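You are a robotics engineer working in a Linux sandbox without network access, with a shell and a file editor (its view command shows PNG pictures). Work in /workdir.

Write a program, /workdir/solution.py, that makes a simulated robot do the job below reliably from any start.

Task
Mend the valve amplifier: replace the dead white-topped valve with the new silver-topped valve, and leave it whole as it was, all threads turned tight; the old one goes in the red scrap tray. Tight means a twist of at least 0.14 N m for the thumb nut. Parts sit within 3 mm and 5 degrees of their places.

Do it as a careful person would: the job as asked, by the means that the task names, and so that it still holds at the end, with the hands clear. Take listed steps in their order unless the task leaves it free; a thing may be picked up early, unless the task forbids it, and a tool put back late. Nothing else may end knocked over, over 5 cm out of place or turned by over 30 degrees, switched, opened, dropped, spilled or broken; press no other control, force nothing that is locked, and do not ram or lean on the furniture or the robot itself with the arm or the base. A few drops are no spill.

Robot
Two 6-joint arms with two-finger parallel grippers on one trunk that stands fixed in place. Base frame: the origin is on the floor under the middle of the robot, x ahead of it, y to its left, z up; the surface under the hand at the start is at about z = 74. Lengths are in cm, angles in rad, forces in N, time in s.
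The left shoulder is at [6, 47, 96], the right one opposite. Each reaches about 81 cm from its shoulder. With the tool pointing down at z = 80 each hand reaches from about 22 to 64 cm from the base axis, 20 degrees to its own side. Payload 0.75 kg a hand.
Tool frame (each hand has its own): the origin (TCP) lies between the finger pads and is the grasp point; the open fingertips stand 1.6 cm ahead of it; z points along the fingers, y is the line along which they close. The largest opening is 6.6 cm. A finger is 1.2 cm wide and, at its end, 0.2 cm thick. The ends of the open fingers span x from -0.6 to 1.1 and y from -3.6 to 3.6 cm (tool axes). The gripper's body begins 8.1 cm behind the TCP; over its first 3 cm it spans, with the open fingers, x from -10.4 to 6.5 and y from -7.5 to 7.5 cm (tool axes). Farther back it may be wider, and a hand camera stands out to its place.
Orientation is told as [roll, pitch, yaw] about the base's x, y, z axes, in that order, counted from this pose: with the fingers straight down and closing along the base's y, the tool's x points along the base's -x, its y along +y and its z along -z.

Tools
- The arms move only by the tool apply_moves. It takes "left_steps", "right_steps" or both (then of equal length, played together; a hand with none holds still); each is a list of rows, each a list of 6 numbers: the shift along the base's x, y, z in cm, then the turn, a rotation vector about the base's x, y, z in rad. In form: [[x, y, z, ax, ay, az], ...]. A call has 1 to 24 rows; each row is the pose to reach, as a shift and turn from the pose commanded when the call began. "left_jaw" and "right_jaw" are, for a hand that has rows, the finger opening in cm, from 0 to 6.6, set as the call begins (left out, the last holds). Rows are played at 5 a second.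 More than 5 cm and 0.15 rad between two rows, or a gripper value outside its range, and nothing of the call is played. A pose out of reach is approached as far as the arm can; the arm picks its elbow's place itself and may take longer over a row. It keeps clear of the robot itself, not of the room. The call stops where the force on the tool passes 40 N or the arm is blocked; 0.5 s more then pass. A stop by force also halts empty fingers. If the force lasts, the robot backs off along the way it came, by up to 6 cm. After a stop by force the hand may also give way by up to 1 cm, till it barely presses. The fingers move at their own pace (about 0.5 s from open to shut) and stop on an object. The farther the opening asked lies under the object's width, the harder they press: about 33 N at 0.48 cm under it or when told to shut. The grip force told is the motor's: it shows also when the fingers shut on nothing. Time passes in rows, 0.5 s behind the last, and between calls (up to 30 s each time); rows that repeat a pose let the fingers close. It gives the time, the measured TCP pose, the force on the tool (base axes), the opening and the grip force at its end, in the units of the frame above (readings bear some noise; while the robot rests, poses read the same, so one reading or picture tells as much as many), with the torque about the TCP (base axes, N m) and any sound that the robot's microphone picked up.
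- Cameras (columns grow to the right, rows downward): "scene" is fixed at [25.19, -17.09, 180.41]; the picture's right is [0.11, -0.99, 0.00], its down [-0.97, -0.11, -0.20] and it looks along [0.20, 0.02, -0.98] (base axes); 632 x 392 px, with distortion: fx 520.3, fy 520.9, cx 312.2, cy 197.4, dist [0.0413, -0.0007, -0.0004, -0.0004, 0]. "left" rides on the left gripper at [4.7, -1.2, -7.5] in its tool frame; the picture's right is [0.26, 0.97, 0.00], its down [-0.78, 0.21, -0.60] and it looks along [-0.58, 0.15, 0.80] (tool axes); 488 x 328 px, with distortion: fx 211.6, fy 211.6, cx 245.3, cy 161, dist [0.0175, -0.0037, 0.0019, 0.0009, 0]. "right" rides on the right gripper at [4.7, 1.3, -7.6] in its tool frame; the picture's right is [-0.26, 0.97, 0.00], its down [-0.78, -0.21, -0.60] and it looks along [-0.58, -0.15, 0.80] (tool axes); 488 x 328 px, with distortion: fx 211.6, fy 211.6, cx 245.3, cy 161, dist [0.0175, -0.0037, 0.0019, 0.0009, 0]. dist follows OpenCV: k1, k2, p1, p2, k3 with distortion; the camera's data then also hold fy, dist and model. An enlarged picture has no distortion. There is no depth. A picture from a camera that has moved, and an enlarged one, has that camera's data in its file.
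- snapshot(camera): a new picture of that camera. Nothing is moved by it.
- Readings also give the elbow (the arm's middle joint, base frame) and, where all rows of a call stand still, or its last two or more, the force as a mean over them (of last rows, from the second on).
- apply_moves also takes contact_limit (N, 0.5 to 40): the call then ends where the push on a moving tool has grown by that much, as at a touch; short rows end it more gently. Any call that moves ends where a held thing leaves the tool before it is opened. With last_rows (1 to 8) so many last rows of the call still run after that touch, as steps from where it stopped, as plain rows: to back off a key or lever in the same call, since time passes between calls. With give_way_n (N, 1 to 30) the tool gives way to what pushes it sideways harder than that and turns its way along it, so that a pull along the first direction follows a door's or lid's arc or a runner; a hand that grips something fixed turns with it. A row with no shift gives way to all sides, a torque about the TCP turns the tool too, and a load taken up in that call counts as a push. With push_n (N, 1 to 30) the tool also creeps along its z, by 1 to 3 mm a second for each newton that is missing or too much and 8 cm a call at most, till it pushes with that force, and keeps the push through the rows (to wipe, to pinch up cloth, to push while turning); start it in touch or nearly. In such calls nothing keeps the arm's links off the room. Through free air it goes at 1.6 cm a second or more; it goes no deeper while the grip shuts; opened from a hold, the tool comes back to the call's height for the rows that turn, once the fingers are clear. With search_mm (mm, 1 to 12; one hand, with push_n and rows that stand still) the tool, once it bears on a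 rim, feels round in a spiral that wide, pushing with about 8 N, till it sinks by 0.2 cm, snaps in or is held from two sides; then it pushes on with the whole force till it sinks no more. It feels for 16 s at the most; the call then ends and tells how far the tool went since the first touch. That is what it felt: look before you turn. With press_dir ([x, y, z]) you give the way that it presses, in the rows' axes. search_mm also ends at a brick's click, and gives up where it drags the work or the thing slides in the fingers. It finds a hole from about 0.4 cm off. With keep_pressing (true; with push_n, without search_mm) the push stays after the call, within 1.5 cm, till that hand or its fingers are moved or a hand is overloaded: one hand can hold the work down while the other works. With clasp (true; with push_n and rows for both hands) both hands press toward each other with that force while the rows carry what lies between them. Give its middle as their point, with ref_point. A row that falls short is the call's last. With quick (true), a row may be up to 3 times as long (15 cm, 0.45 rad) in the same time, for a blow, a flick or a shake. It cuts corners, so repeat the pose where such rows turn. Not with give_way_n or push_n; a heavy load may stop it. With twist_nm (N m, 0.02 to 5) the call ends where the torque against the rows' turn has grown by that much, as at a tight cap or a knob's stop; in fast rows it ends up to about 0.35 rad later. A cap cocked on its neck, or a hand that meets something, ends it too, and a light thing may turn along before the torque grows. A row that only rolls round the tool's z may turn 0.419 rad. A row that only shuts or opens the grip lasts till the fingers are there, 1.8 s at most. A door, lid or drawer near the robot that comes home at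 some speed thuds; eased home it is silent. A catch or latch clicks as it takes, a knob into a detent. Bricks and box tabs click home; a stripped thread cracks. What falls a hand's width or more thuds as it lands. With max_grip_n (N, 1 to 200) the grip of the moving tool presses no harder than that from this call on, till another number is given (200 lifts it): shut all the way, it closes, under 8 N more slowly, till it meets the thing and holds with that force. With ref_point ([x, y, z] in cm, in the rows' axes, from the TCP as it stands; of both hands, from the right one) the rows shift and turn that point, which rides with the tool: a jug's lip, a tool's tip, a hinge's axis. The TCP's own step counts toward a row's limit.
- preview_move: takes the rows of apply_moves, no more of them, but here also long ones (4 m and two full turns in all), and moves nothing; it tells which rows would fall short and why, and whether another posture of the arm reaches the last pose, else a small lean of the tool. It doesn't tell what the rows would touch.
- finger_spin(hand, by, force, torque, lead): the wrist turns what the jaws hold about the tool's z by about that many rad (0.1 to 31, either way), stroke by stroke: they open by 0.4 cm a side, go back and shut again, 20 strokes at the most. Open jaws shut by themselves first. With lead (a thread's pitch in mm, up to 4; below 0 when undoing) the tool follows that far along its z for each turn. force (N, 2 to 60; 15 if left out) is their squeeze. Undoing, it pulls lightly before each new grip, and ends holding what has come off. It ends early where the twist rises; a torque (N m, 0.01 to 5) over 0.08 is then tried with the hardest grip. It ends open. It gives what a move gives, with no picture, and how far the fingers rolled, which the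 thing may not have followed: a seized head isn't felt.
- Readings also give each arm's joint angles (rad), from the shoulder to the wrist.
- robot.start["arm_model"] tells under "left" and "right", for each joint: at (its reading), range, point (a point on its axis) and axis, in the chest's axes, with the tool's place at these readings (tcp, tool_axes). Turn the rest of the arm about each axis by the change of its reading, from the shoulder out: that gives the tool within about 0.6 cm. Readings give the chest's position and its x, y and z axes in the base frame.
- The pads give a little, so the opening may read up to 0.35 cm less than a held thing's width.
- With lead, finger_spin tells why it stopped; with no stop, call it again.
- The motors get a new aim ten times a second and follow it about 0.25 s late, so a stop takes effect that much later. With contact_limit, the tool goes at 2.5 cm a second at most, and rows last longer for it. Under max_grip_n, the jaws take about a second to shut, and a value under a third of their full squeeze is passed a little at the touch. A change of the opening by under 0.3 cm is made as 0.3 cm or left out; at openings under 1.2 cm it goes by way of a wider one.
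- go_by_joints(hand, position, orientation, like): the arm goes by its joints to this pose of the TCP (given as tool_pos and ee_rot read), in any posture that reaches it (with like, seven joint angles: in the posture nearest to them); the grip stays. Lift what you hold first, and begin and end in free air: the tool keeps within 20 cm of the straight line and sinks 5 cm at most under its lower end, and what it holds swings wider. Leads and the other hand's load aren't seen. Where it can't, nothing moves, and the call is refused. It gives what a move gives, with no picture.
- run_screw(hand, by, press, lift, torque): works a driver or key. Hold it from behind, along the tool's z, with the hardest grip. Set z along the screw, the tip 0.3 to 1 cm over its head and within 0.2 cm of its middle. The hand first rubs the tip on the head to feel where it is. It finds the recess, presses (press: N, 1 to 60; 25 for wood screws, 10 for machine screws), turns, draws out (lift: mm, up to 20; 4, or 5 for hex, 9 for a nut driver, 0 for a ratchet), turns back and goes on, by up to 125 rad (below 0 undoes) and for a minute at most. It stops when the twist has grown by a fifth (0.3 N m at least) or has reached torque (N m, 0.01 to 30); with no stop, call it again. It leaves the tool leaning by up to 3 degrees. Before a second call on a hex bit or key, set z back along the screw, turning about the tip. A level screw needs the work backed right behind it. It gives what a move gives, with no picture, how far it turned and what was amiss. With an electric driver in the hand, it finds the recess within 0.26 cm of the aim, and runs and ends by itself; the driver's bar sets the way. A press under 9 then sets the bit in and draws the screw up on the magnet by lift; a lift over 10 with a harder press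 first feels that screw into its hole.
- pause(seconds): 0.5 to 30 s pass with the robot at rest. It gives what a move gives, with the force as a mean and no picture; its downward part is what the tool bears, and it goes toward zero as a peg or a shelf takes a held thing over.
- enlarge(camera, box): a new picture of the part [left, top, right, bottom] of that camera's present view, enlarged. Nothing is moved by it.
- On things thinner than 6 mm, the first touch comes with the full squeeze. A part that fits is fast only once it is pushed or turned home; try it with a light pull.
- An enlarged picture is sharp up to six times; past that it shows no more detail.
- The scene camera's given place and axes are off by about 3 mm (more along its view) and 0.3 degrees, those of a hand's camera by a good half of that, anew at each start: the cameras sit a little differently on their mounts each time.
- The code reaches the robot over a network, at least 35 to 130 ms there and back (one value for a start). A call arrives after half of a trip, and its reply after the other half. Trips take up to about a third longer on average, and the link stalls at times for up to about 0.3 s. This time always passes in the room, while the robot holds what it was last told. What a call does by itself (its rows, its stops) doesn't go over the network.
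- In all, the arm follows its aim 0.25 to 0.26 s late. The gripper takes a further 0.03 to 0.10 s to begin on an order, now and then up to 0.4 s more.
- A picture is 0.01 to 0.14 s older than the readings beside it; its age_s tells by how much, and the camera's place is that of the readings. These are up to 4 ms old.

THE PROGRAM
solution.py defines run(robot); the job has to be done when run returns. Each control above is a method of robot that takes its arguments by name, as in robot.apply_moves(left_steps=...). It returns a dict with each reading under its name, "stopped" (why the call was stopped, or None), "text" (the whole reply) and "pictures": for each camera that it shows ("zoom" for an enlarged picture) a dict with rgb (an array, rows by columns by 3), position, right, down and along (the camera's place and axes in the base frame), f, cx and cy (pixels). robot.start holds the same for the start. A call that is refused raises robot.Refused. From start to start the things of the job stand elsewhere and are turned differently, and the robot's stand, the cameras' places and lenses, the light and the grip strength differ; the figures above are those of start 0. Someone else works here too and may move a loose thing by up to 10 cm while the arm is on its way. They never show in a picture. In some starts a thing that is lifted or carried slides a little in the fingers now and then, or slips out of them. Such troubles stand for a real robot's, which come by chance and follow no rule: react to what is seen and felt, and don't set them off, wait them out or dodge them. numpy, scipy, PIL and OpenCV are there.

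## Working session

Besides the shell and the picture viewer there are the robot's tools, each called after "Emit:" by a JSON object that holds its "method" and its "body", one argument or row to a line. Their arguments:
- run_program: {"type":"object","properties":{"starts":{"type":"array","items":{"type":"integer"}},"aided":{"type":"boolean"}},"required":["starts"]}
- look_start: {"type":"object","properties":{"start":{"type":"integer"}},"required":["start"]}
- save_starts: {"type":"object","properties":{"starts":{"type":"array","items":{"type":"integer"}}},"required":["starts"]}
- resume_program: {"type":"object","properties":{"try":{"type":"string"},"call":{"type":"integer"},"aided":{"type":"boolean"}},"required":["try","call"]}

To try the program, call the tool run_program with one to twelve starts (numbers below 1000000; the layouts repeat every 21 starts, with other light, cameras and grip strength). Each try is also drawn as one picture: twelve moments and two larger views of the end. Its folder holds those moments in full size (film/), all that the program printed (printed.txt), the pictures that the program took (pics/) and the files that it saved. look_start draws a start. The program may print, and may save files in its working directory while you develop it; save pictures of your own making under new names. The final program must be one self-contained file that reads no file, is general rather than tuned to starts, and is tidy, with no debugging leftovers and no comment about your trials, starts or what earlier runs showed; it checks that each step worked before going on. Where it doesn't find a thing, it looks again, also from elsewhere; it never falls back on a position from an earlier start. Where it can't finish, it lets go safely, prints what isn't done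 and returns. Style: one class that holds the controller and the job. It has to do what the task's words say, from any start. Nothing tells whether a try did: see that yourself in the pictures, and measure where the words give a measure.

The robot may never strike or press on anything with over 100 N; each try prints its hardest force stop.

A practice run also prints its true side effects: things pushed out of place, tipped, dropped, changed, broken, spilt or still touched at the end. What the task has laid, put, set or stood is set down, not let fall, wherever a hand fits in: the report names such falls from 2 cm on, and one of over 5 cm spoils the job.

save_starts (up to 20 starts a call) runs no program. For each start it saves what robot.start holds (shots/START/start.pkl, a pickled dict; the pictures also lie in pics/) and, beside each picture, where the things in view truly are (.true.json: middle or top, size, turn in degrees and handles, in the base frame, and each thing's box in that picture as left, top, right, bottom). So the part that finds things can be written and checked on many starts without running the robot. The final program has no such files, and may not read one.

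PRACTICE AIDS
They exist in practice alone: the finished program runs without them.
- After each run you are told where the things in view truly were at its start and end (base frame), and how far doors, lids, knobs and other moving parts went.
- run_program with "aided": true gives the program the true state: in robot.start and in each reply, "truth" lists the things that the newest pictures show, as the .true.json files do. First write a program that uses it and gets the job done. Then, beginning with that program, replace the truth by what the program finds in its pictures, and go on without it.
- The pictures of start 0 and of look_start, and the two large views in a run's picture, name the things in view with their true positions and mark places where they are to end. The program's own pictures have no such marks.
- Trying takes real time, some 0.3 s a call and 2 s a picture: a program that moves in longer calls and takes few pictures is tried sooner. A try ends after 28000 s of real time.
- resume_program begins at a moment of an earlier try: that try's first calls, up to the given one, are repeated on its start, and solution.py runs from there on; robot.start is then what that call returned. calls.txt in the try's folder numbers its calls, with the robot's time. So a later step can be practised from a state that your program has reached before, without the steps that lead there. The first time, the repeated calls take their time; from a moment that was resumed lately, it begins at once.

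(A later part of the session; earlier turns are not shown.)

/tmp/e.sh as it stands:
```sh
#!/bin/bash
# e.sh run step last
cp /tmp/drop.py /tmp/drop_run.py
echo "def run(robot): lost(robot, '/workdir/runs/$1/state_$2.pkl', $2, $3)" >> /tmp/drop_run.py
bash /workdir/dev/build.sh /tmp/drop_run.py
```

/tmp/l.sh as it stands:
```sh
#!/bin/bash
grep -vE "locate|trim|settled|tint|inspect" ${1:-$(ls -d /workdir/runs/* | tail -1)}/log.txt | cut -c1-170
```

```bash
cd /workdir; cat src/g_handling.py
```

```text
    # ------------------------------------------------------------------------------------------ handling

    def trim(self, hand, goal, point=PAD, turning=False, above=0., within=.003):
        """Bring a point of the tool to its place at goal, or to where the shoulder alone will lower it there.

        The wrist makes small corrections; for a large one, or one in height, the arm comes down anew.
        """
        weights, bias, free = np.diag([1, 1, 1, 0, 0, 20 * turning]), 0, [1, 3, 4, 5]
        for tries_left in range(6, -1, -1):
            T, change = self.where(hand), np.zeros(6)
            J = np.kron(np.eye(2), self.bench()[:3, :3].T) @ jacobian(self.joints(hand), hand.side, point)
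            miss = np.r_[moved(goal, point) - moved(T, point), gap(goal, T)[3:]]
            change[free] = np.linalg.lstsq(weights @ J[:, free], weights @ miss, rcond=.002)[0]
            leaning = norm(gap(self.where(hand, self.solve(hand, goal)), shifted(T, J @ change))[3:5])
            change[1], low = 0, miss[2] + above
            coarse = abs(low) > .3 or np.abs(change[3:5]).max() > .03 or leaning > .04
            if not tries_left or not coarse and np.abs(change).max() < within:
                break
            if coarse and tries_left > 2:
                bias = np.clip(bias + .6 * low, -.6, .6)
                aim = shifted(goal, (above + bias) * EZ)
                aim = shifted(aim, (moved(goal, point) - moved(self.where(hand, self.solve(hand, goal)), point)))
                self.glide(hand, shifted(aim, 1.2 * EZ))
                self.glide(hand, aim, .5)
            else:
                self.inch(hand, np.clip(change, -.03, .03), rows=1)
        if norm(miss[:3] + above * EZ) > .7 + above / 2:
            raise Trouble(f'the {hand.name} hand does not get to its place')

    def lower(self, hand, depth, point):
        """Lower a point of the tool by the shoulder alone, by a depth or till the tool bears on something."""
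        steps = int(abs(depth) / .3) + 1
        for _ in range(steps):
            self.inch(hand, np.eye(6)[1] * -depth / steps / jacobian(self.joints(hand), hand.side, point)[2, 1], rows=1)
            if self.now[hand.name + '_contact_force'][2] > TOUCH:
                break

    def settle(self, hand, goal, point, turning=False, beyond=0.):
        """From just above, bring a point of the tool down to its place at goal, or try to bring it beyond."""
        self.trim(hand, goal, point, turning, HOVER)
        self.lower(hand, max(0, (moved(self.where(hand), point) - moved(goal, point))[2] + beyond), point)

    def press(self, hand, goal, force):
        """Aim at a pose and, with the shoulder and the elbow, as far below it as gives a force there."""
        q, pressing = self.solve(hand, goal), np.array([0, 1, 1, 0, 0, 0])
        torques = -force * jacobian(q, hand.side, PAD)[2] * pressing
        hand.way = np.where(pressing, np.sign(torques), hand.way)
        command = q + lag(q, hand.side, hand.way) + COMPLIANCE * torques
        self.play(hand, np.linspace(hand.command, command, 5)[1:])

    def headroom(self, thing, T):
        """How far above a grip the fingertips are well clear of the thing."""
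        top = (moved(thing.T, thing.sort.points[:, :3])[:, 2] + thing.sort.points[:, 3]).max()
        return top - moved(T, 1.68 * EZ)[2] + 1.8

    def approach(self, hand, thing, grip, spread=.4):
        """Put the open fingers round a thing, after a look at it from just above."""
        sort, expected, room = thing.sort, thing.T, self.headroom(thing, thing.T @ grip)
        self.travel(hand, shifted(thing.T @ grip, room * EZ), jaw=sort.opening)
        views = self.sight(hand, moved(thing.T, sort.middle), sort.span + 1.5)
        if not self.spot(hand, thing, views[1], .1 if thing.fitted else spread).good and not thing.fitted:
            self.lose(thing, thing.T)
        if norm(gap(thing.T @ grip, expected @ grip)[:3]) > 2.5:
            raise Trouble(f'the {thing.name} has been moved')
        self.glide(hand, shifted(thing.T @ grip, (room - 1) * EZ))
        self.glide(hand, shifted(thing.T @ grip, HOVER * EZ), .8)
        self.settle(hand, thing.T @ grip, moved(inv(grip), NUT.middle) if sort is NUT else PAD)

    def forget(self, thing, T):
        """Note that a thing has to be looked for near a pose."""
        thing.T, thing.last, thing.fitted = None, moved(T, thing.sort.middle), False

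    def lose(self, thing, T):
        self.forget(thing, T)
        raise Trouble(f'the {thing.name} is not where it was')

    def pinch(self, hand, thing):
        self.set_jaw(hand, 0)
        if abs(self.width(hand) - thing.sort.width) > .4:
            self.lose(thing, thing.T)

    def grasp(self, hand, thing, grip):
        """Shut the fingers on a thing; they centre it and square it to their faces."""
        self.pinch(hand, thing)
        astray = offset(inv(self.where(hand)) @ thing.T @ grip, pose(), PAD)
        hand.taken = hand.grip = nudged(pose(), astray * [1, 0, 1, 0, 1, 0], PAD) @ inv(grip)
        hand.held, thing.T, thing.unrest = thing, None, .04

    def grips(self, sort):
        """Ways to take an upright part from above, each with a cost; a long part anywhere along it."""
        leans = (0,) if sort is NUT else (0, .15, -.15, .3, -.3)
        if not sort.folds:
            return [(abs(lean), grip_pose(sort.hold, yaw, lean) @ TIPS) for lean in leans for yaw in headings(8)]
        return [(abs(lean) + .5 * abs(along) + 2 * higher,
                 pose(along * EY) @ grip_pose(sort.hold - .35 + higher, side * np.pi / 2, lean) @ TIPS)
                for along, lean, higher, side in product((0, 2.5, -2.5, 5, -5), leans, (0, .35), (1, -1))]

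    def holds(self, sort, slant):
        """Ways to take a thing whose axis slants by some angle, each with a cost."""
        if sort.folds:
            return self.grips(sort)
        back = pose(-max(.3, 1.4 - sort.width / 2) * EZ)
        return [(abs(lean) + 3 * abs(roll * np.sin(slant)),
                 grip_pose(sort.waist, flip + roll, np.cos(flip) * (lean - slant)) @ back)
                for lean, roll, flip in product((0, .25, -.25, .5, -.5, .7, -.7),
                                                (0, .25, -.25, .45, -.45, 1, -1, 1.57), (0, np.pi))]

    def take(self, thing, plan):
        """Have a thing in a hand as planned, lifted clear."""
        if plan.cost == np.inf:
            raise Trouble(f'there is no good grip for the {thing.name}')
        hand = self.use(plan.hand)
        if not hand.held:
            self.approach(hand, thing, plan.grip)
            self.grasp(hand, thing, plan.grip)
            self.rise(hand, thing.sort.entry + .5, .4)
            self.rise(hand, (thing.sort.guided - thing.sort.entry) * thing.fitted + 1.5)
            thing.fitted = False
        return hand, plan.goal

    def fetch(self, thing, grips, goals, hands=None, easy=np.inf):
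        """Take a thing in one of some grips that suits one of some goals; if that is not easy, move it first."""
        hands = hands or self.hands
        for limit in easy, np.inf, np.inf, np.inf, None:
            self.recall(thing)
            plan = self.plan(thing, grips, goals, hands)
            if thing.fitted or limit is None or plan.cost < limit:
                return self.take(thing, plan)
            self.rearrange(thing, grips[0][1], goals, hands)

    def rearrange(self, thing, grip, goals, hands):
        """Move a thing that lies badly to where a grip is easy, and turn it as near to its usual pose as can be."""
        sort, scene = thing.sort, self.scene(without=thing)

        def effort(hand, T):
            return min(6, self.effort(hand, shifted(T @ grip, .4 * EZ), sort.opening, scene, askew=sort.askew))

        user, holder = min(hands, key=lambda hand: min(effort(hand, T) for _, T in goals)), self.holder(thing)
        turns = [(10 * (slant - sort.slants[0]), rest) for slant, rest in zip(sort.slants, sort.rests)]
        turns += [(1.5, resting(sort, slant)) for slant in (.25, -.25) if sort is NUT or sort is CAP]
        places = [(cost + far + 2 * effort(user, T), T @ inv(sort.rests[0]))
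                  for far, spot in ((0, (-10, -27)), (2, (-14, -7))) for cost, T in self.parking(thing, spot)]
        holds = [(0, inv(holder.grip))] if holder else self.holds(sort, tilt(thing.T))
        places = [(cost + more, T @ rest) for cost, T in places for more, rest in turns]
        plan = self.plan(thing, holds, places, self.hands)
        if plan.cost == np.inf and not holder:
            return self.clasp(thing) if sort is CAGE else self.shove(thing)
        self.set_down(*self.take(thing, plan))
        self.forget(thing, thing.T)

    def pushes(self, thing, scene):
        """The free ways along which a thing can be pushed, each with a cost: best to more room, along its length."""
        points, own = moved(thing.T, thing.sort.points[:, :3]), np.arctan2(thing.T[1, 1], thing.T[0, 1])
        for yaw, far in product(np.r_[headings(8), headings(4) + own], (4, 9, 15)):
            way = rot(yaw * EZ) @ EX
            rooms = [distance(scene, points + way * part).min() for part in np.linspace(0, far, far)]
            now, then = (moved(self.bench(), points + way * part)[:, 0] for part in (0, far))
            if min(rooms) > min(0, rooms[0]) - .1 and min(NEAR_X, now.min() - .5) < then.min() and then.max() < FAR_X:
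                yield .2 * (far + then.mean()) - 3 * min(rooms[-1], 4) - np.ptp(points @ way), yaw, far

    def shove(self, thing):
        """With the fingertips, push a thing away that lies too near something for any grip."""
        sort, scene, best = thing.sort, self.scene(without=thing), Record(cost=np.inf)
        points, middle = moved(thing.T, sort.points[:, :3]), moved(thing.T, sort.middle)
        middle[2] = min(middle[2], points[:, 2].min() + .6)
        stances = [(2 * norm([roll, pitch]) + 5 * abs(aside) + abs(np.sin(turn)),
                    pose(aside * EY, rot([roll, pitch, 0])) @ grip_pose(1.08, turn) @ pose(-.35 * EX))
                   for roll, pitch, turn, aside in product(np.linspace(-.5, .5, 9), np.linspace(-.5, .5, 5),
                                                           headings(4), (0, .4, -.4))]
        stances = [(cost, shifted(T, lacking(T, 1.2) * EZ)) for cost, T in stances]
        for (cost, yaw, far), (more, stance), hand in product(sorted(self.pushes(thing, scene)), stances, self.hands):
            cost += more + 3 * (hand is self.left)
            if cost < best.cost - .1:
                T, way = pose(middle) @ turned(yaw) @ stance, rot(yaw * EZ) @ EX
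                fingers = moved(T, hand_points(1.2)[:, :3])
                touch = (points @ way).min() - (fingers[fingers[:, 2] < points[:, 2].max() + .5] @ way).max()
                path = [shifted(T, way * (touch + part)) for part in np.linspace(-.8, far, 2 + far // 3)]
                for T in path:
                    cost += self.effort(hand, T, 1.2, scene) / len(path) if cost < best.cost else 0
                if cost < best.cost:
                    best = Record(cost=cost, hand=hand, start=path[0], end=path[-1], place=shifted(thing.T, far * way))
        if best.cost == np.inf:
            raise Trouble(f'the {thing.name} cannot be reached')
        hand = self.use(best.hand)
        self.travel(hand, shifted(best.start, 5 * EZ), jaw=1.2)
        self.sight(hand)
        self.forget(thing, best.place)
        self.glide(hand, shifted(best.start, 1.5 * EZ))
        self.glide(hand, shifted(best.start, HOVER * EZ), .4)
        self.settle(hand, best.start, PAD)
        self.glide(hand, best.end, .6)
        self.rise(hand, 5)

    def confirm(self, hand, thing, spread):
        """See that a thing is at its place, and give the close view."""
        view = self.sight(hand, moved(thing.T, thing.sort.middle), thing.sort.span + 1.5)[1]
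        if not self.spot(hand, thing, view, spread).good:
            self.lose(thing, thing.T)
        return view

    def find_top(self, cage):
        """Tell which side of a lying cage is its top: that is plain, while its bars show through the open bottom."""
        scene, looks = self.scene(), []
        for flip, hand, yaw in product((pose(), OVER), self.hands, (0, .7, -.7, 1.4, -1.4)):
            face, out = moved(cage.T @ flip, 9.7 * EZ), (cage.T @ flip)[:3, 2]
            T = pose(face + 13 * out + 26 * EZ) @ grip_pose(0, np.arctan2(-out[1], -out[0]) + yaw)
            T = T @ pose(-hand.mount[:3, 3])
            looks.append((self.effort(hand, T, 6.6, scene) + abs(yaw) + 2 * (hand is self.left), hand, flip, T))
        for _, hand, flip, T in sorted(looks, key=lambda look: look[0])[:4]:
            self.travel(self.use(hand), T, jaw=6.6)
            view, upper = self.confirm(hand, cage, 1), 1.2 * np.sign((cage.T @ flip)[2, 0])
            face = moved(cage.T @ flip, np.linspace([upper, -7, 9.7], [upper, 7, 9.7], 71))
            seen = in_sight(view, face, self.screens(hand) + [(self.scene(without=cage), pose())])
            if seen.mean() > .5:
                light = colours(view, face[seen]).sum(1)
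                barred = np.median(np.abs(light[2:] - light[:-2])) > .15 * light.mean()
                cage.T = cage.T @ flip @ OVER if barred else cage.T @ flip
                return
        raise Trouble('the top of the cage cannot be seen')

    def carriage(self, cage, spot, fall):
        """The easiest way to take the cage to a free place, clasped at a spot on its ends, as it rolls by an angle."""
        scene, shares, best = self.scene(without=cage), np.linspace(0, 1, 13), Record(cost=np.inf)

        def rolled(share, shift):
            T, end = (nudged(cage.T, -part * fall * np.eye(6)[4], 2.8 * np.sign(fall) * EX) for part in (share, 1))
            return shifted(T, min(1, 2 * share) * shift - share * end[2, 3] * bool(fall) * EZ)

        def effort(hand, R, shift):
            return sum(self.effort(hand, clasp_pose(hand.side, R, rolled(share, shift), spot, 1.5), 6.6, scene)
                       for share in (0, 1))

        def room(shift):
            points = [moved(rolled(share, shift), CAGE.points[:, :3]) for share in shares]
            rooms = [distance(scene, spots).min() for spots in points]
            free = min(rooms) > min(0, rooms[0]) - .3 and moved(self.bench(), points[-1])[:, 0].min() > NEAR_X
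            return min(rooms[-1], 4) if free else -np.inf

        heading = np.arctan2(-cage.T[0, 1], cage.T[1, 1])
        stances = [[rot((heading + yaw) * EZ) @ rot(hand.side * lean * EX) @ rot(turn * EZ) @ DOWN
                    for lean, turn, yaw in product((.75, .6, .9), (0, np.pi), (0, .4, -.4))] for hand in self.hands]
        for cost, shift in sorted(((.15 * norm(shift) - room(shift), shift) for shift in square(12, 3)),
                                  key=lambda item: item[0]):
            if cost < best.cost - 1 and (fall or shift.any()):
                options = [min(((effort(hand, R, shift) + .05 * k, R) for k, R in enumerate(some)),
                               key=lambda option: option[0]) for hand, some in zip(self.hands, stances)]
                cost += options[0][0] + options[1][0]
                if cost < best.cost:
                    lift, end = 2 * bool(fall) * EZ, rolled(1, shift)
                    path = [shifted(rolled(share, shift), share * lift) for share in shares]
                    best = Record(cost=cost, spot=spot, path=path + [shifted(end, lift / 2), end],
                                  stances=[(hand, R) for hand, (_, R) in zip(self.hands, options)])
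        return best

    def clasp(self, cage):
        """Take the cage between both hands, near its top, and lift: if it lies, it swings upright between the pads.

        Where the hands cannot get at its top, they slide it to where they can.
        """
        if tilt(cage.T) > .5:
            self.find_top(cage)
        fall = np.arctan2(-cage.T[2, 0], cage.T[2, 2])
        ways = [(8.3 * EZ + .5 * np.sign(fall) * (abs(fall) > .2) * EX, fall), (1.4 * EZ, 0), (8.3 * EZ, 0)]
        way = next((way for way in (self.carriage(cage, *way) for way in ways) if way.cost < np.inf), None)
        if way is None:
            return self.shove(cage)
        for hand, R in way.stances:
            self.travel(hand, shifted(clasp_pose(hand.side, R, cage.T, way.spot, 1.5), 7 * EZ), jaw=6.6)
            self.confirm(hand, cage, .4)
        start, end = cage.T, way.path[-1]
        self.forget(cage, end)
        for hand, R in way.stances:
            self.glide(hand, clasp_pose(hand.side, R, start, way.spot, 1.5))
        for T, force in [*product([start], (0, 4, 8)), *product(way.path, [12]), *product([end], (6, 0))]:
            for hand, R in way.stances:
                q, inward = self.solve(hand, clasp_pose(hand.side, R, T, way.spot)), (self.bench() @ T)[:3, 1]
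                self.follow(hand, [q + COMPLIANCE * (hand.side * force * inward @ jacobian(q, hand.side, PAD)[:3])])
        for hand, R in way.stances:
            self.glide(hand, clasp_pose(hand.side, R, end, way.spot, 1.5), .4)
            self.rise(hand, 5)

    def use(self, hand):
        """Get the other hand out of this one's way."""
        other = self.left if hand is self.right else self.right
        if -other.side * moved(self.bench(), self.where(other)[:3, 3])[1] < 36:
            self.stand_by(other)
        return hand

    def release(self, hand, T):
        """Let go of the held thing, which now stands at T, and draw back to where the camera sees it."""
        thing = hand.held
        self.set_jaw(hand, thing.sort.opening)
        hand.held, thing.T = None, T
        self.rise(hand, self.headroom(thing, self.where(hand)))
        self.confirm(hand, thing, .1 if thing.fitted else .5)

    def set_down(self, hand, goal):
        """Lower the held thing onto what is under its goal, and let go."""
        sort = hand.held.sort
        self.travel(hand, shifted(goal @ inv(hand.grip), 2.5 * EZ))
        self.sight(hand)
        short = lacking(goal @ inv(hand.grip), sort.width)
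        T = shifted(goal @ inv(hand.grip), short * EZ)
        self.glide(hand, shifted(T, 1.5 * EZ))
        self.glide(hand, shifted(T, HOVER * EZ), .4)
        self.lower(hand, max(0, gap(self.where(hand), T)[2] + .25), PAD)
        if lacking(shifted(T, -.1 * EZ), sort.width):
            self.lower(hand, -.25, PAD)
        astray = moved(self.where(hand) @ hand.grip, sort.middle) - moved(goal, sort.middle)
        if astray[2] > short + 1.5:
            raise Trouble(f'something is in the way of the {hand.held.name}')
        self.release(hand, shifted(goal, astray * [1, 1, 0]))

    def height_over(self, hand, seat):
        """How high the held part is over its seat. The arm bends when it presses, so this is not kept."""
        kept, mouth = (self.state, self.cov.copy()), hand.held.sort.mouth
        self.sight(hand, slack=2.5)
        height = moved(self.where(hand) @ hand.grip, mouth)[2] - moved(seat, mouth)[2]
        self.state, self.cov = kept
        return height

    def engage(self, hand, seat, feel=False):
        """Start the held part onto the pins or into the hole of its seat, trying round about if it sticks.

        With feel it is twisted, each way in turn, till its pins drop in. Gives the seat, turned as the part then is.
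        """
        sort = hand.held.sort
        focus, keyed = moved(seat, sort.mouth + sort.entry * EZ), sort.folds == 2

        def over(height):
            return shifted(seat, height * EZ) @ inv(hand.grip)

        self.travel(hand, over(sort.guided + 2.4))
        self.sight(hand, focus, sort.span + 2)
        self.glide(hand, over(sort.guided + 1.4))
        for k, aside in enumerate(np.vstack([np.zeros((3, 3)), .13 * circle(6)[[0, 3, 1, 4, 2, 5]], .25 * circle(6)])):
            self.glide(hand, over(sort.entry + 1.4))
            self.glide(hand, over(sort.entry + HOVER), .4)
            self.sight(hand, focus, sort.span + 2)
            point = moved(hand.grip, sort.mouth)
            self.settle(hand, shifted(over(sort.entry), aside), point, keyed, beyond=1)
            if feel:
                self.twist_in(hand, point, np.sign(hand.command[5]) * (-1) ** (k + 1))
            if self.height_over(hand, seat) < sort.started:
                return seat @ turned(0 if keyed else gap(self.where(hand) @ hand.grip, seat)[5])
        raise Trouble(f'the {hand.held.name} does not go onto its seat')

    def twist(self, hand):
        """The torque that holds the tool back from turning about its z."""
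        return -np.dot(self.now[hand.name + '_torque'], (self.bench() @ self.where(hand))[:3, 2])

    def twist_in(self, hand, point, way):
        """Turn a valve that bears on its pins till they catch in their holes."""
        for _ in range(16):
            self.roll(hand, .07 * way)
            if abs(self.twist(hand)) > .18:
                self.roll(hand, -.05 * way)
                return self.lower(hand, .4, point)

    def push_home(self, hand, seat, force):
        """Press the engaged part down onto its seat, and see that it is there."""
        for share in (.3, .7, 1):
            self.press(hand, seat @ inv(hand.grip), share * force)
        height = self.height_over(hand, seat)
        self.press(hand, shifted(seat, height * EZ) @ inv(hand.grip), 0)
        if height > .45:
            raise Trouble(f'the {hand.held.name} does not go home')
```

```bash
cd /workdir; cat src/h_job.py; cat /tmp/drop.py; cat dev/build.sh
```

```text
    # ----------------------------------------------------------------------------------------------- job

    def survey(self):
        """Calibrate the cameras and find the amplifier, the block, the new valve and the tray."""
        for hand in self.left, self.right:
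            self.stand_by(hand)
            self.calibrate(hand)
        self.find_amplifier(self.right)
        for name in 'block', 'new valve', 'tray':
            self.recall(self.things[name])

    def stand_valve(self):
        """Pick the new valve up slantwise and stand it in the block, where it can be taken from above."""
        valve, block = self.things['new valve'], self.things['block']
        grips = [(3 * (slant - .95), grip_pose(VALVE.waist, 0, -slant) @ pose(-.2 * EZ)) for slant in (.95, 1.1)]
        grips += self.grips(VALVE) if self.by_top(valve) else []
        goals = [(0, block.T @ pose(BLOCK_Z * EZ) @ turned(yaw)) for yaw in headings(24)]
        hand, seat = self.fetch(valve, grips, goals, [self.right], easy=3)
        seat = self.engage(hand, seat)
        self.push_home(hand, seat, 2)
        self.release(hand, seat)

    def nut_grip(self, nut):
        """The grip on a nut on its stud: the lower the nut, the higher, to stay off the cage."""
        return grip_pose(NUT.hold + (NUT_Z + LEAD * THREAD - nut.T[2, 3]) / 2, 0) @ TIPS

    def park(self, name, spot):
        """Take a part off the amplifier and stand it on the table."""
        thing = self.things[name]
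        self.recall(thing)
        if thing.T is None or thing.T[2, 3] > 2.4:
            self.set_down(*self.fetch(thing, self.grips(thing.sort), self.parking(thing, spot)))

    def wound(self, hand, T, grip, angle):
        """A round part's pose, turned so that the last joint reads an angle in a grip on it."""
        return T @ turned(hand.side * (self.solve(hand, T @ grip)[5] - angle))

    def stroke(self, hand, angle):
        """Turn the last joint to an angle while the others rest."""
        rest = self.eased(hand)
        self.play(hand, [rest, rest + ROLL * (angle - rest[5])])

    def spin(self, hand, nut, way):
        """Give a nut a full stroke: way is 1 to tighten and -1 to undo."""
        self.pinch(hand, nut)
        self.stroke(hand, way * hand.side * STROKE)
        nut.screwed += 2 * way * STROKE
        nut.T = shifted(nut.seat, LEAD * np.clip(THREAD - nut.screwed, 0, THREAD) * EZ)

    def centre(self, hand, nut, above, within):
        grip = self.nut_grip(nut)
        nut.T = self.wound(hand, nut.T, grip, self.joints(hand)[5])
        self.trim(hand, nut.T @ grip, moved(inv(grip), NUT.middle), above=above, within=within)

    def regrip(self, hand, nut, angle):
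        """Open the fingers and turn them back to an angle, keeping them round a nut and above the cage."""
        self.set_jaw(hand, NUT.opening)
        self.centre(hand, nut, .18, .02)
        self.stroke(hand, angle)
        self.centre(hand, nut, 0, .008)

    def reach_nut(self, nut, way):
        """Put a hand round a nut on its stud, wound up for a stroke."""
        grip = self.nut_grip(nut)
        hand = self.use(min(self.hands, key=lambda hand: 3 * (hand is self.left) + self.effort(
            hand, self.wound(hand, nut.T, grip, 0) @ grip, NUT.opening, self.scene(without=nut), NUT.entry, NUT.askew)))
        nut.T = self.wound(hand, nut.T, grip, -way * hand.side * STROKE)
        self.approach(hand, nut, grip)
        return hand

    def undo(self, name, spot):
        """Spin a thumb nut off its stud and stand it on the table."""
        nut = self.things[name]
        self.recall(nut)
        if nut.fitted:
            hand = self.reach_nut(nut, -1)
            for _ in range(12):
                self.spin(hand, nut, -1)
                if nut.screwed < -STROKE and self.comes_off(hand, nut):
                    break
                self.regrip(hand, nut, hand.side * STROKE)
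            else:
                raise Trouble(f'the {name} does not come off')
        self.park(name, spot)

    def comes_off(self, hand, nut):
        """Pull lightly at a nut in the fingers, and keep it if it follows."""
        grip = self.nut_grip(nut)
        seat = nut.T = self.wound(hand, nut.T, grip, self.joints(hand)[5])
        self.grasp(hand, nut, grip)
        for _ in range(2):
            self.rise(hand, 1.2, .3)
        nut.fitted = self.height_over(hand, seat) < .5
        if nut.fitted:
            hand.held, nut.T = None, seat
        return not nut.fitted

    def do_up(self, name):
        """Start a thumb nut on its stud, spin it down tight, and tighten it once more from a fresh grip."""
        nut = self.things[name]
        self.recall(nut)
        if nut.fitted:
            hand = self.reach_nut(nut, 1)
        else:
            hand, _ = self.fetch(nut, self.grips(NUT), [(0, nut.seat @ turned(yaw)) for yaw in headings(8)])
            self.engage(hand, self.wound(hand, nut.seat, inv(hand.grip), -hand.side * STROKE))
            hand.held, nut.fitted, nut.screwed, nut.T = None, True, 0, shifted(nut.seat, LEAD * THREAD * EZ)
            self.roll(hand, hand.side * STROKE - hand.command[5])
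            nut.screwed = 2 * STROKE
            self.regrip(hand, nut, -hand.side * STROKE)
        tight = 0
        for _ in range(11):
            if nut.screwed + 3 * STROKE < THREAD:
                self.spin(hand, nut, 1)
            else:
                tight += self.tighten(hand, nut, tight)
            if tight == 2:
                self.set_jaw(hand, NUT.opening)
                return self.rise(hand, 4)
            self.regrip(hand, nut, -hand.side * STROKE)
        raise Trouble(f'the {name} does not get tight')

    def tighten(self, hand, nut, seated):
        """Turn a nut on in small steps, for a stroke at the most, and tell whether it has got tight.

        The twist as read includes the wrist's friction. Weak fingers slip before it is well over the least,
        and then creep off the nut.
        """
        twists = [0] * 7
        self.pinch(hand, nut)
        while hand.side * hand.command[5] < STROKE - .25 and self.width(hand) > NUT.width - .13:
            self.roll(hand, hand.side * (.09 if seated or max(twists[-2:]) > .11 else .25))
            twists.append(self.twist(hand))
            if np.mean(twists[-2:]) > TIGHT + .13 or np.mean(twists[-7:]) > TIGHT + .02:
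                return True
        return False

    def find_dead(self):
        """Tell the dead valve by its white top; a silver top mirrors the room and is mostly dark."""
        hand, valves = self.use(self.right), [self.things[side + ' valve'] for side in ('right', 'left')]
        for yaw in np.pi / 2, -np.pi / 2, 0:
            self.travel(hand, grip_pose(18, yaw, -.2), jaw=6.6)
            view = self.sight(hand)[0]
            tops = [moved(valve.T, square(.5, .1) + 7 * EZ) for valve in valves]
            if in_sight(view, np.vstack(tops), self.screens(hand)).all():
                light = [np.percentile(colours(view, top).sum(1), 30) for top in tops]
                if max(light) > 1.5 * min(light):
                    self.dead = valves[int(np.argmax(light))]
                    self.things['new valve'].seat = self.dead.seat
                    return
        raise Trouble('the dead valve cannot be told from the good one')

    def hand_over(self, valve):
        """Pull a valve from its socket with the right hand, and pass it to the left one."""
        right, left = self.hands
        middle = pose(moved(inv(self.bench()), [34, 2, 92]))
        goals = [(skew, middle @ turned(-1.6 - skew) @ VALVE.rests[0] @ turned(roll))
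                 for skew in (0, .4) for roll in headings(8)]
        _, goal = self.fetch(valve, self.grips(VALVE), goals, [right])
        self.travel(right, goal @ inv(right.grip))
        self.sight(right)
        T, grip = self.where(right) @ right.grip, grip_pose(1.2, 0, -1.8)
        valve.T, valve.unrest = T @ turned(np.arctan2(-T[2, 1], -T[2, 0])), .4
        self.approach(left, valve, grip, .6)
        self.grasp(left, valve, grip)
        self.set_jaw(right, 5)
        right.held = None
        self.glide(right, self.where(right) @ pose(-7 * EZ), 1.5)
        self.stand_by(right)

    def scrap(self, may_wait):
        """Lay the dead valve in the tray, which only the left hand reaches.

        If it has fallen among the parts on the table, it may wait there till they are back in their places.
        """
        valve, tray, holds = self.dead, self.things['tray'], self.holds(VALVE, np.pi / 2)
        lying = [pose(.75 * EZ) @ turned(yaw) @ pose(-1.85 * EX) @ VALVE.rests[0] for yaw in (np.pi / 2, -np.pi / 2)]
        self.recall(tray)
        self.recall(valve)
        if valve.T is not None:
            x, y, z = np.abs(moved(inv(tray.T) @ valve.T, VALVE.middle))
            if z < 3 and (may_wait or x < 4 and y < 6):
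                return
        if valve.fitted or self.by_top(valve):
            self.hand_over(valve)
        self.fetch(valve, holds, [(0, tray.T @ T) for T in lying], [self.left])
        self.travel(self.left, pose(tray.T[:3, 3] + 16 * EZ) @ grip_pose(0, -np.pi / 2))
        self.forget(tray, tray.T)
        self.recall(tray)
        self.set_down(*self.fetch(valve, holds, [(0, tray.T @ T) for T in lying], [self.left]))

    def refit(self, name, force):
        """Take a part from the table and push it home on its seat, a long one the way round that it was."""
        thing = self.things[name]
        yaws = (0, np.pi) if thing.sort.folds else headings(8)
        goals = [(yaw * thing.sort.folds, thing.seat @ turned(yaw)) for yaw in yaws]
        hand, seat = self.fetch(thing, self.grips(thing.sort), goals)
        seat = self.engage(hand, seat, feel=thing.sort is VALVE)
        self.push_home(hand, seat, force)
        thing.fitted = True
        self.release(hand, seat)

    def plug_in(self):
        """Plug the new valve in, after standing it up again if it has fallen."""
        valve = self.things['new valve']
        self.recall(valve)
        if not self.by_top(valve) if valve.T is None else tilt(valve.T) > .5:
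            self.stand_valve()
        self.refit(valve.name, 20)

    def steps(self):
        return [('find the things', self.survey),
                ('stand the new valve up', self.stand_valve),
                ('undo the right nut', self.undo, 'right nut', (-11, -21)),
                ('undo the left nut', self.undo, 'left nut', (-11, -15.5)),
                ('lift the cage off', self.park, 'cage', (-17, 2)),
                ('pull the right cap', self.park, 'right cap', (-16, -14.5)),
                ('pull the left cap', self.park, 'left cap', (-16, -19.5)),
                ('lift the retainer off', self.park, 'retainer', (-8, -33)),
                ('find the dead valve', self.find_dead),
                ('take the dead valve out', self.scrap, True),
                ('plug the new valve in', self.plug_in),
                ('put the retainer back', self.refit, 'retainer', 4),
                ('push the left cap on', self.refit, 'left cap', 20),
                ('push the right cap on', self.refit, 'right cap', 20),
                ('put the cage back', self.refit, 'cage', 4),
                ('tighten the right nut', self.do_up, 'right nut'),
                ('tighten the left nut', self.do_up, 'left nut'),
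                ('put the dead valve in the tray', self.scrap, False)]

    def recover(self):
        """After a trouble, note what has left the fingers, and get the hands off the work."""
        self.cov[42:, 42:] += np.diag([.4, .4, 0, .015]) ** 2
        for hand in self.hands:
            hand.balked.append(self.where(hand))
            lift = 3 * (self.where(hand)[2, 3] < 18)
            if hand.held and abs(self.width(hand) - hand.held.sort.width) > .5:
                lift = 7 if hand.held.sort is CAGE else lift
                hand.held.last, hand.held.fitted, hand.held = self.where(hand)[:3, 3], False, None
            with suppress(Trouble, self.robot.Refused):
                if not hand.held and self.width(hand) < 6:
                    self.set_jaw(hand, min(6.6, self.width(hand) + 1.2))
                if hand.adrift:
                    self.anchor(hand)
                if lift:
                    self.rise(hand, lift)

    def put_away(self, hand):
        """Set down what a hand holds. A valve held from above cannot be laid, and goes where it came from."""
        thing = hand.held
        if thing and not self.by_top(thing):
            self.rearrange(thing, inv(hand.grip), [(0, pose())], [hand])
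        elif thing is self.things['new valve']:
            self.stand_valve()
        elif thing:
            self.refit(thing.name, 20)

    def attempt(self, step, *arguments):
        """Do a step. After a trouble take it up again from where things then are, now and then with a new grip."""
        for tries in range(1, 11):
            try:
                for hand in self.hands if tries % 4 == 0 else ():
                    self.put_away(hand)
                step(*arguments)
                return True
            except (Trouble, self.robot.Refused) as trouble:
                print(f'Trouble: {trouble}.')
                self.recover()
        return False

    def withdraw(self, hand):
        self.put_away(hand)
        self.stand_by(hand)

    def mend(self):
        steps = self.steps()
        while steps and self.attempt(*steps[0][1:]):
            steps.pop(0)
        for hand in self.hands:
            self.attempt(self.withdraw, hand)
        print('Not done: ' + ', '.join(step[0] for step in steps) + '.' if steps else 'The amplifier is mended.')


def run(robot):
    Mender(robot).mend()

class Dropper(Dev):
    drop = None
    def follow(self, hand, path, jaw=None):
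        if self.drop is not None and hand.held and hand.held.name == 'cage' and sys._getframe(1).f_code.co_name == 'travel':
            xs = np.array([(self.where(hand, q) @ hand.grip)[0, 3] for q in path])
            k = int(np.argmax((xs - self.drop) * (xs[-1] - xs[0]) > 0))
            f = (self.drop - xs[k - 1]) / (xs[k] - xs[k - 1]); q = path[k - 1] + f * (path[k] - path[k - 1])
            Dev.follow(self, hand, list(path[:k]) + [q])
            self.say('DROP at', (self.where(hand) @ hand.grip)[:3, 3]); self.drop = None
            Dev.follow(self, hand, [q + .3 * (path[k] - path[k - 1])] * 3, jaw=6.6)
            self.look(hand); self.tell()
            raise Trouble('dropped')
        Dev.follow(self, hand, path, jaw)
    def tell(self):
        self.say('TRUE', [(np.array(t['centre']) - self.bench()[:3, 3], t['yaw'], t.get('tilt'), t.get('foot_top_z')) for t in self.robot.truth or [] if 'cage' in t['name']])
    def clasp(self, cage):
        self.say('set upright', moved(cage.T, CAGE.middle), cage.T[:3, 2]); self.tell(); t = time.process_time()
        super().clasp(cage); self.look(self.right); self.tell(); self.say(f'cpu {time.process_time() - t:.0f}')
    def find_top(self, cage):
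        super().find_top(cage); self.say('top toward', cage.T[:3, 2]); self.tell()
_colours = colours
def colours(view, points):
    c = _colours(view, points)
    if sys._getframe(1).f_code.co_name == 'find_top':
        l = c.sum(1); log(f'  v{view.nv} face n{len(l)} mean {l.mean():.0f} mod {np.median(np.abs(l[2:] - l[:-2])) / l.mean():.3f}')
    return c
_blemish = blemish
def blemish(*a):
    b = _blemish(*a); f = sys._getframe(1)
    if f.f_code.co_name == 'seek_perched': log(f'  v{a[3].nv} perched? {f.f_locals["found"].score:.2f} n{f.f_locals["found"].support:.0f} blemish {b:.2f}', moved(a[1], CAGE.middle))
    return b
def trial(robot, state, first, drop):
    m = Dropper.resume(Logged(robot), state); m.drop = drop; m.nv = 500
    m.go(first, first + 1)
    m.look(m.right); m.tell()
def lost(robot, state, first, last):
    m = Dropper.resume(Logged(robot), state); m.nv = 500; m.now = robot.start
    c = m.things['cage']; c.T, c.fitted, c.last = None, False, np.array(last, float)
    for h in m.hands: h.held = None; m.lose_command(h)
    m.anchor(m.right); m.rise(m.right, 7)
    m.go(first, first + 1)
    m.look(m.right); m.tell()
class Watch(Dropper):
    k = 0
    def follow(self, hand, path, jaw=None):
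        super().follow(hand, path, jaw)
        f = sys._getframe(1)
        if f.f_code.co_name == 'clasp' and hand is self.left:
            self.k += 1
            if self.k % 2 == 0:
                r = self.robot.snapshot(camera='scene'); t = [t for t in r['truth'] if 'cage' in t['name']]
                cv2.imwrite(f'c{self.k:02d}.png', r['pictures']['scene']['rgb'][:, :, ::-1])
                log(f'  step {self.k} {f.f_locals["force"]}', [(np.array(t['centre']) - self.bench()[:3, 3], t['yaw'], t.get('tilt'), t.get('foot_top_z')) for t in t])
def clasp_test(robot, state, last):
    m = Watch.resume(Logged(robot), state); m.nv = 500; m.now = robot.start
    c = m.things['cage']; c.T, c.fitted, c.last = None, False, np.array(last, float)
    for h in m.hands: h.held = None; m.lose_command(h)
    m.stand_by(m.right)
    m.recall(c); m.clasp(c)

def again(robot, state, first, last=None):
    m = Dropper.resume(Logged(robot), state); m.nv = 500; m.now = robot.start
    for h in m.hands: h.held = None; m.lose_command(h)
    m.anchor(m.right)
    m.go(first, last or first + 1)
    m.look(m.right); m.tell()
def tour(robot, state, name, last):
    m = Dropper.resume(Logged(robot), state); m.nv = 500; m.now = robot.start
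    c = m.things[name]; c.T, c.fitted, c.last = None, False, np.array(last, float)
    for h in m.hands: h.held = None; m.lose_command(h)
    m.anchor(m.right); m.rise(m.right, 7)
    for hand in m.hands:
        m.use(hand)
        x, y, _ = moved(m.bench(), c.last)
        places = [(m.in_front(np.clip(x, 30, 50), y, 105 if name == 'cage' else 98, yaw), c.last, 16) for yaw in (np.pi, 2, -2)]
        places += [(m.lookouts(hand)[-1], moved(inv(m.bench()), [42, -20 * hand.side, 74]), 30)]
        for T, centre, radius in places:
            try: m.travel(hand, T, jaw=6.6)
            except Trouble as t: m.say('no way', t); continue
            view = m.sight(hand)[0]; c.T = None
            r = m.seek(hand, c, view, centre, radius); m.say('LOOKOUT', hand.name, view.nv, r, c.T[:3, 3] if r else '', c.T[:3, 2] if r else '')
            c.T = None
#!/bin/bash
# build.sh [experiment file]: dev solution = sources + harness + experiment
cd /workdir; cat src/[a-h]_*.py > dev/job.py; cat dev/job.py dev/harness.py > dev/devjob.py
if [ -n "$1" ]; then cat dev/devjob.py $1 > solution.py; python3 -m py_compile solution.py; fi
```

```bash
cd /workdir; bash /tmp/e.sh 107_start237 14 "(-18,0,10)"; ls runs | tail -15; tail -3 solution.py; sed -n 760,770p runs/106_start237/calls.txt | cut -c1-200
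```

```text
106_start234
106_start235
106_start236
106_start237
106_start238
106_start239
106_start240
106_start241
106_start242
106_start243
106_start244
106_start245
107_start237
107_start241
108_start237
            r = m.seek(hand, c, view, centre, radius); m.say('LOOKOUT', hand.name, view.nv, r, c.T[:3, 3] if r else '', c.T[:3, 2] if r else '')
            c.T = None
def run(robot): lost(robot, '/workdir/runs/107_start237/state_14.pkl', 14, (-18,0,10))
760 991.4 s apply_moves
761 992.4 s apply_moves
762 993.2 s go_by_joints
763 994.9 s apply_moves
764 995.7 s go_by_joints
765 995.8 s enlarge
766 996.5 s enlarge
767 998.2 s enlarge
768 1000.1 s enlarge
769 1006.3 s apply_moves
770 1006.4 s enlarge
```

Emit:
{"method": "resume_program", "body": {
  "try": "106_start237",
  "call": 765,
  "aided": true
}}

```text
start 237: the program ran to its end; ended at 1210 s after 164 calls; force stops 1, the hardest at 49 N; side effects: none; picture: runs/109_start237/film.png
truly, at the start (base frame, cm): valve cage middle [45.7, -5.0, 82.6], turned -90.0 degrees; silver-topped valve middle [45.7, -2.6, 81.1], turned -90.0 degrees; silver-topped valve middle [61.4, -30.6, 75.5], turned 145.0 degrees; thumb nut middle [45.7, 2.8, 88.2], turned -90.0 degrees; thumb nut middle [45.7, -12.8, 88.2], turned -90.0 degrees; dead white-topped valve middle [45.7, -7.4, 81.1], turned -90.0 degrees; amp scrap top [46.0, 18.2, 74.4], turned -90.0 degrees; red scrap tray middle [46.0, 18.2, 75.4], turned -90.0 degrees; amplifier chassis middle [48.0, -5.0, 81.3], turned -90.0 degrees
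truly, at the end (base frame, cm): valve cage middle [45.7, -5.1, 82.6], turned -90.0 degrees; push-on cap middle [45.7, 0.6, 86.1], turned -95.0 degrees; thumb nut middle [34.3, 10.7, 74.7], turned -59.0 degrees; dead white-topped valve middle [45.7, 17.9, 75.9], turned -178.0 degrees; amp scrap top [46.4, 18.2, 74.4], turned -90.0 degrees; amplifier chassis middle [47.9, -5.0, 81.3], turned -90.0 degrees; red scrap tray middle [46.4, 18.2, 75.4], turned -90.0 degrees; amplifier leaflet middle [81.6, 1.2, 87.3], turned -88.0 degrees; pickup cover middle [51.5, 51.5, 74.9], turned -90.0 degrees; cream coil middle [47.5, 64.0, 74.6], turned -86.0 degrees
Trouble: the left arm was stopped (stopped in row 1 (left hand): the force on the tool passed its limit at 49 N (the readings are from after the stop); the commanded pose is now the measured one).
```

```bash
cd /workdir; bash /tmp/l.sh | head -120
```

```text
[998s c572] ==== 14 put the cage back
  v501 recognise cage 0.83 [-26.7   -9.51   2.52] [0.08 0.9  0.44] n30 1.4s
  v502 recognise cage 0.69 [-2.76  0.78  4.25] [ 0.01 -0.    1.  ] n88 2.0s
  v504 recognise cage 0.91 [-27.42  -8.81   2.97] [ 1.   -0.09  0.  ] n57 2.0s
[1006s c578] plan cage inf 0.0s
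[1006s c578] plan cage inf 0.0s
[1006s c578] set upright [-22.59  -9.24   2.8 ] [ 1.   -0.09  0.  ]
[1006s c578] TRUE [(array([-22.42,  -9.05,   2.83]), -95.0, 90, [74.0, 79.6])]
  v506 spot cage 0.84 n155 [-27.49  -8.84   3.  ] by [-0.07 -0.03  0.2 ] [ 0.2  0.2 -0.1] 
  v506 face n64 mean 57 mod 0.561
[1017s c582] top toward [-1.    0.09 -0.  ]
[1017s c582] TRUE [(array([-22.38,  -9.08,   2.82]), -95.0, 90, [74.0, 79.6])]
  v508 spot cage 0.84 n129 [-17.63  -9.67   2.8 ] by [0.2  0.05 0.  ] [-0.1  0.   0.5] 
  v510 spot cage 0.75 n107 [-17.58  -9.7    2.71] by [ 0.05 -0.04 -0.09] [ 0.4  0.1 -0.2] 
     STOPPED: stopped in row 1 (left hand): the force on the tool passed its limit at 49 N (the readings are from after the stop); the commanded pose is now the measured 
[1060s c612] RECOVER <run_path>.Trouble: the left arm was stopped (stopped in row 1 (left hand): the force on the tool passed its limit at 49 N (the readings are from aft
  v512 recognise cage 0.69 [-14.52  -1.92   2.74] [ 0.03 -1.   -0.01] n109 1.5s
  v513 recognise cage 0.69 [-14.54  -1.93   2.72] [ 0.03 -1.   -0.01] n109 1.7s
  v514 recognise cage 0.70 [-5.7  -3.78  2.75] [0.9  0.   0.44] n79 1.8s
  v516 recognise cage 0.91 [-19.5   -5.53   2.94] [1.   0.09 0.  ] n78 2.0s
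[1078s c624] plan cage inf 0.0s
[1078s c624] plan cage inf 0.0s
[1078s c624] set upright [-14.67  -5.09   2.8 ] [1.   0.09 0.  ]
[1078s c624] TRUE [(array([-14.43,  -4.88,   2.81]), -85.0, 90, [74.0, 79.6])]
  v518 spot cage 0.91 n174 [-19.42  -5.46   2.92] by [0.08 0.07 0.12] [-0.   0.1 -0.2] 
  v518 face n64 mean 127 mod 0.650
[1088s c628] top toward [-1.   -0.09 -0.  ]
[1088s c628] TRUE [(array([-14.28,  -4.8 ,   2.83]), -85.0, 90, [74.0, 79.6])]
  v520 spot cage 0.89 n154 [-9.73 -4.59  2.85] by [0.03 0.03 0.05] [-0.3  0.2  0.2] 
  v522 spot cage 0.73 n197 [-9.8  -4.53  2.92] by [-0.08  0.06  0.12] [ 0.2  0.2 -0.3] 
[1149s c682] TRUE [(array([-12.65,  -4.18,   4.98]), -83.0, 0, [74.0, 83.8])]
[1149s c682] cpu 5
  v525 recognise cage 0.68 [-8.58 -5.17  0.63] [-0.44 -0.06  0.9 ] n100 1.9s
  v526 recognise cage 0.29 [-32.49  17.37   1.23] [0.43 0.07 0.9 ] n17 1.9s
  v527 recognise cage 0.81 [-12.96  -4.49  -0.01] [0. 0. 1.] n94 2.4s
[1152s c687] plan cage 0.33 0.1s right [ 0.92  0.51  1.71  0.14  0.79 -0.93] -> [0.  0.  3.8] [ 0.79  0.83  0.98  0.11  1.21 -0.87]
  v529 spot cage 0.89 n112 [-12.87  -4.39   0.09] by [0.07 0.07 0.09] [-0.1 -0.1  0. ] 
[1175s c700] grasp cage 5.54 [ 0.7  0.5 -0.4]
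[1199s c724] height cage seen 0.78 joints [ 0.05 -0.01  0.78] force [-3.5 -3.   1.6]
[1204s c728] height cage seen 0.04 joints [ 0.1  -0.05  0.06] force [ 6.9  6.  12.4]
[1206s c729] release cage off [ 0.16 -0.02  0.07] force [4.  3.4 1.3]
  v537 spot cage 0.78 n107 [ 0.   -0.06  3.82] by [ 0.   -0.06  0.02] [-0.  -0.  -0.1] 
[1209s c733] CHECKPOINT 15
[1209s c734] TRUE [(array([ 0.12, -0.02,  8.68]), -90.0, 0, [77.7, 87.5])]
```

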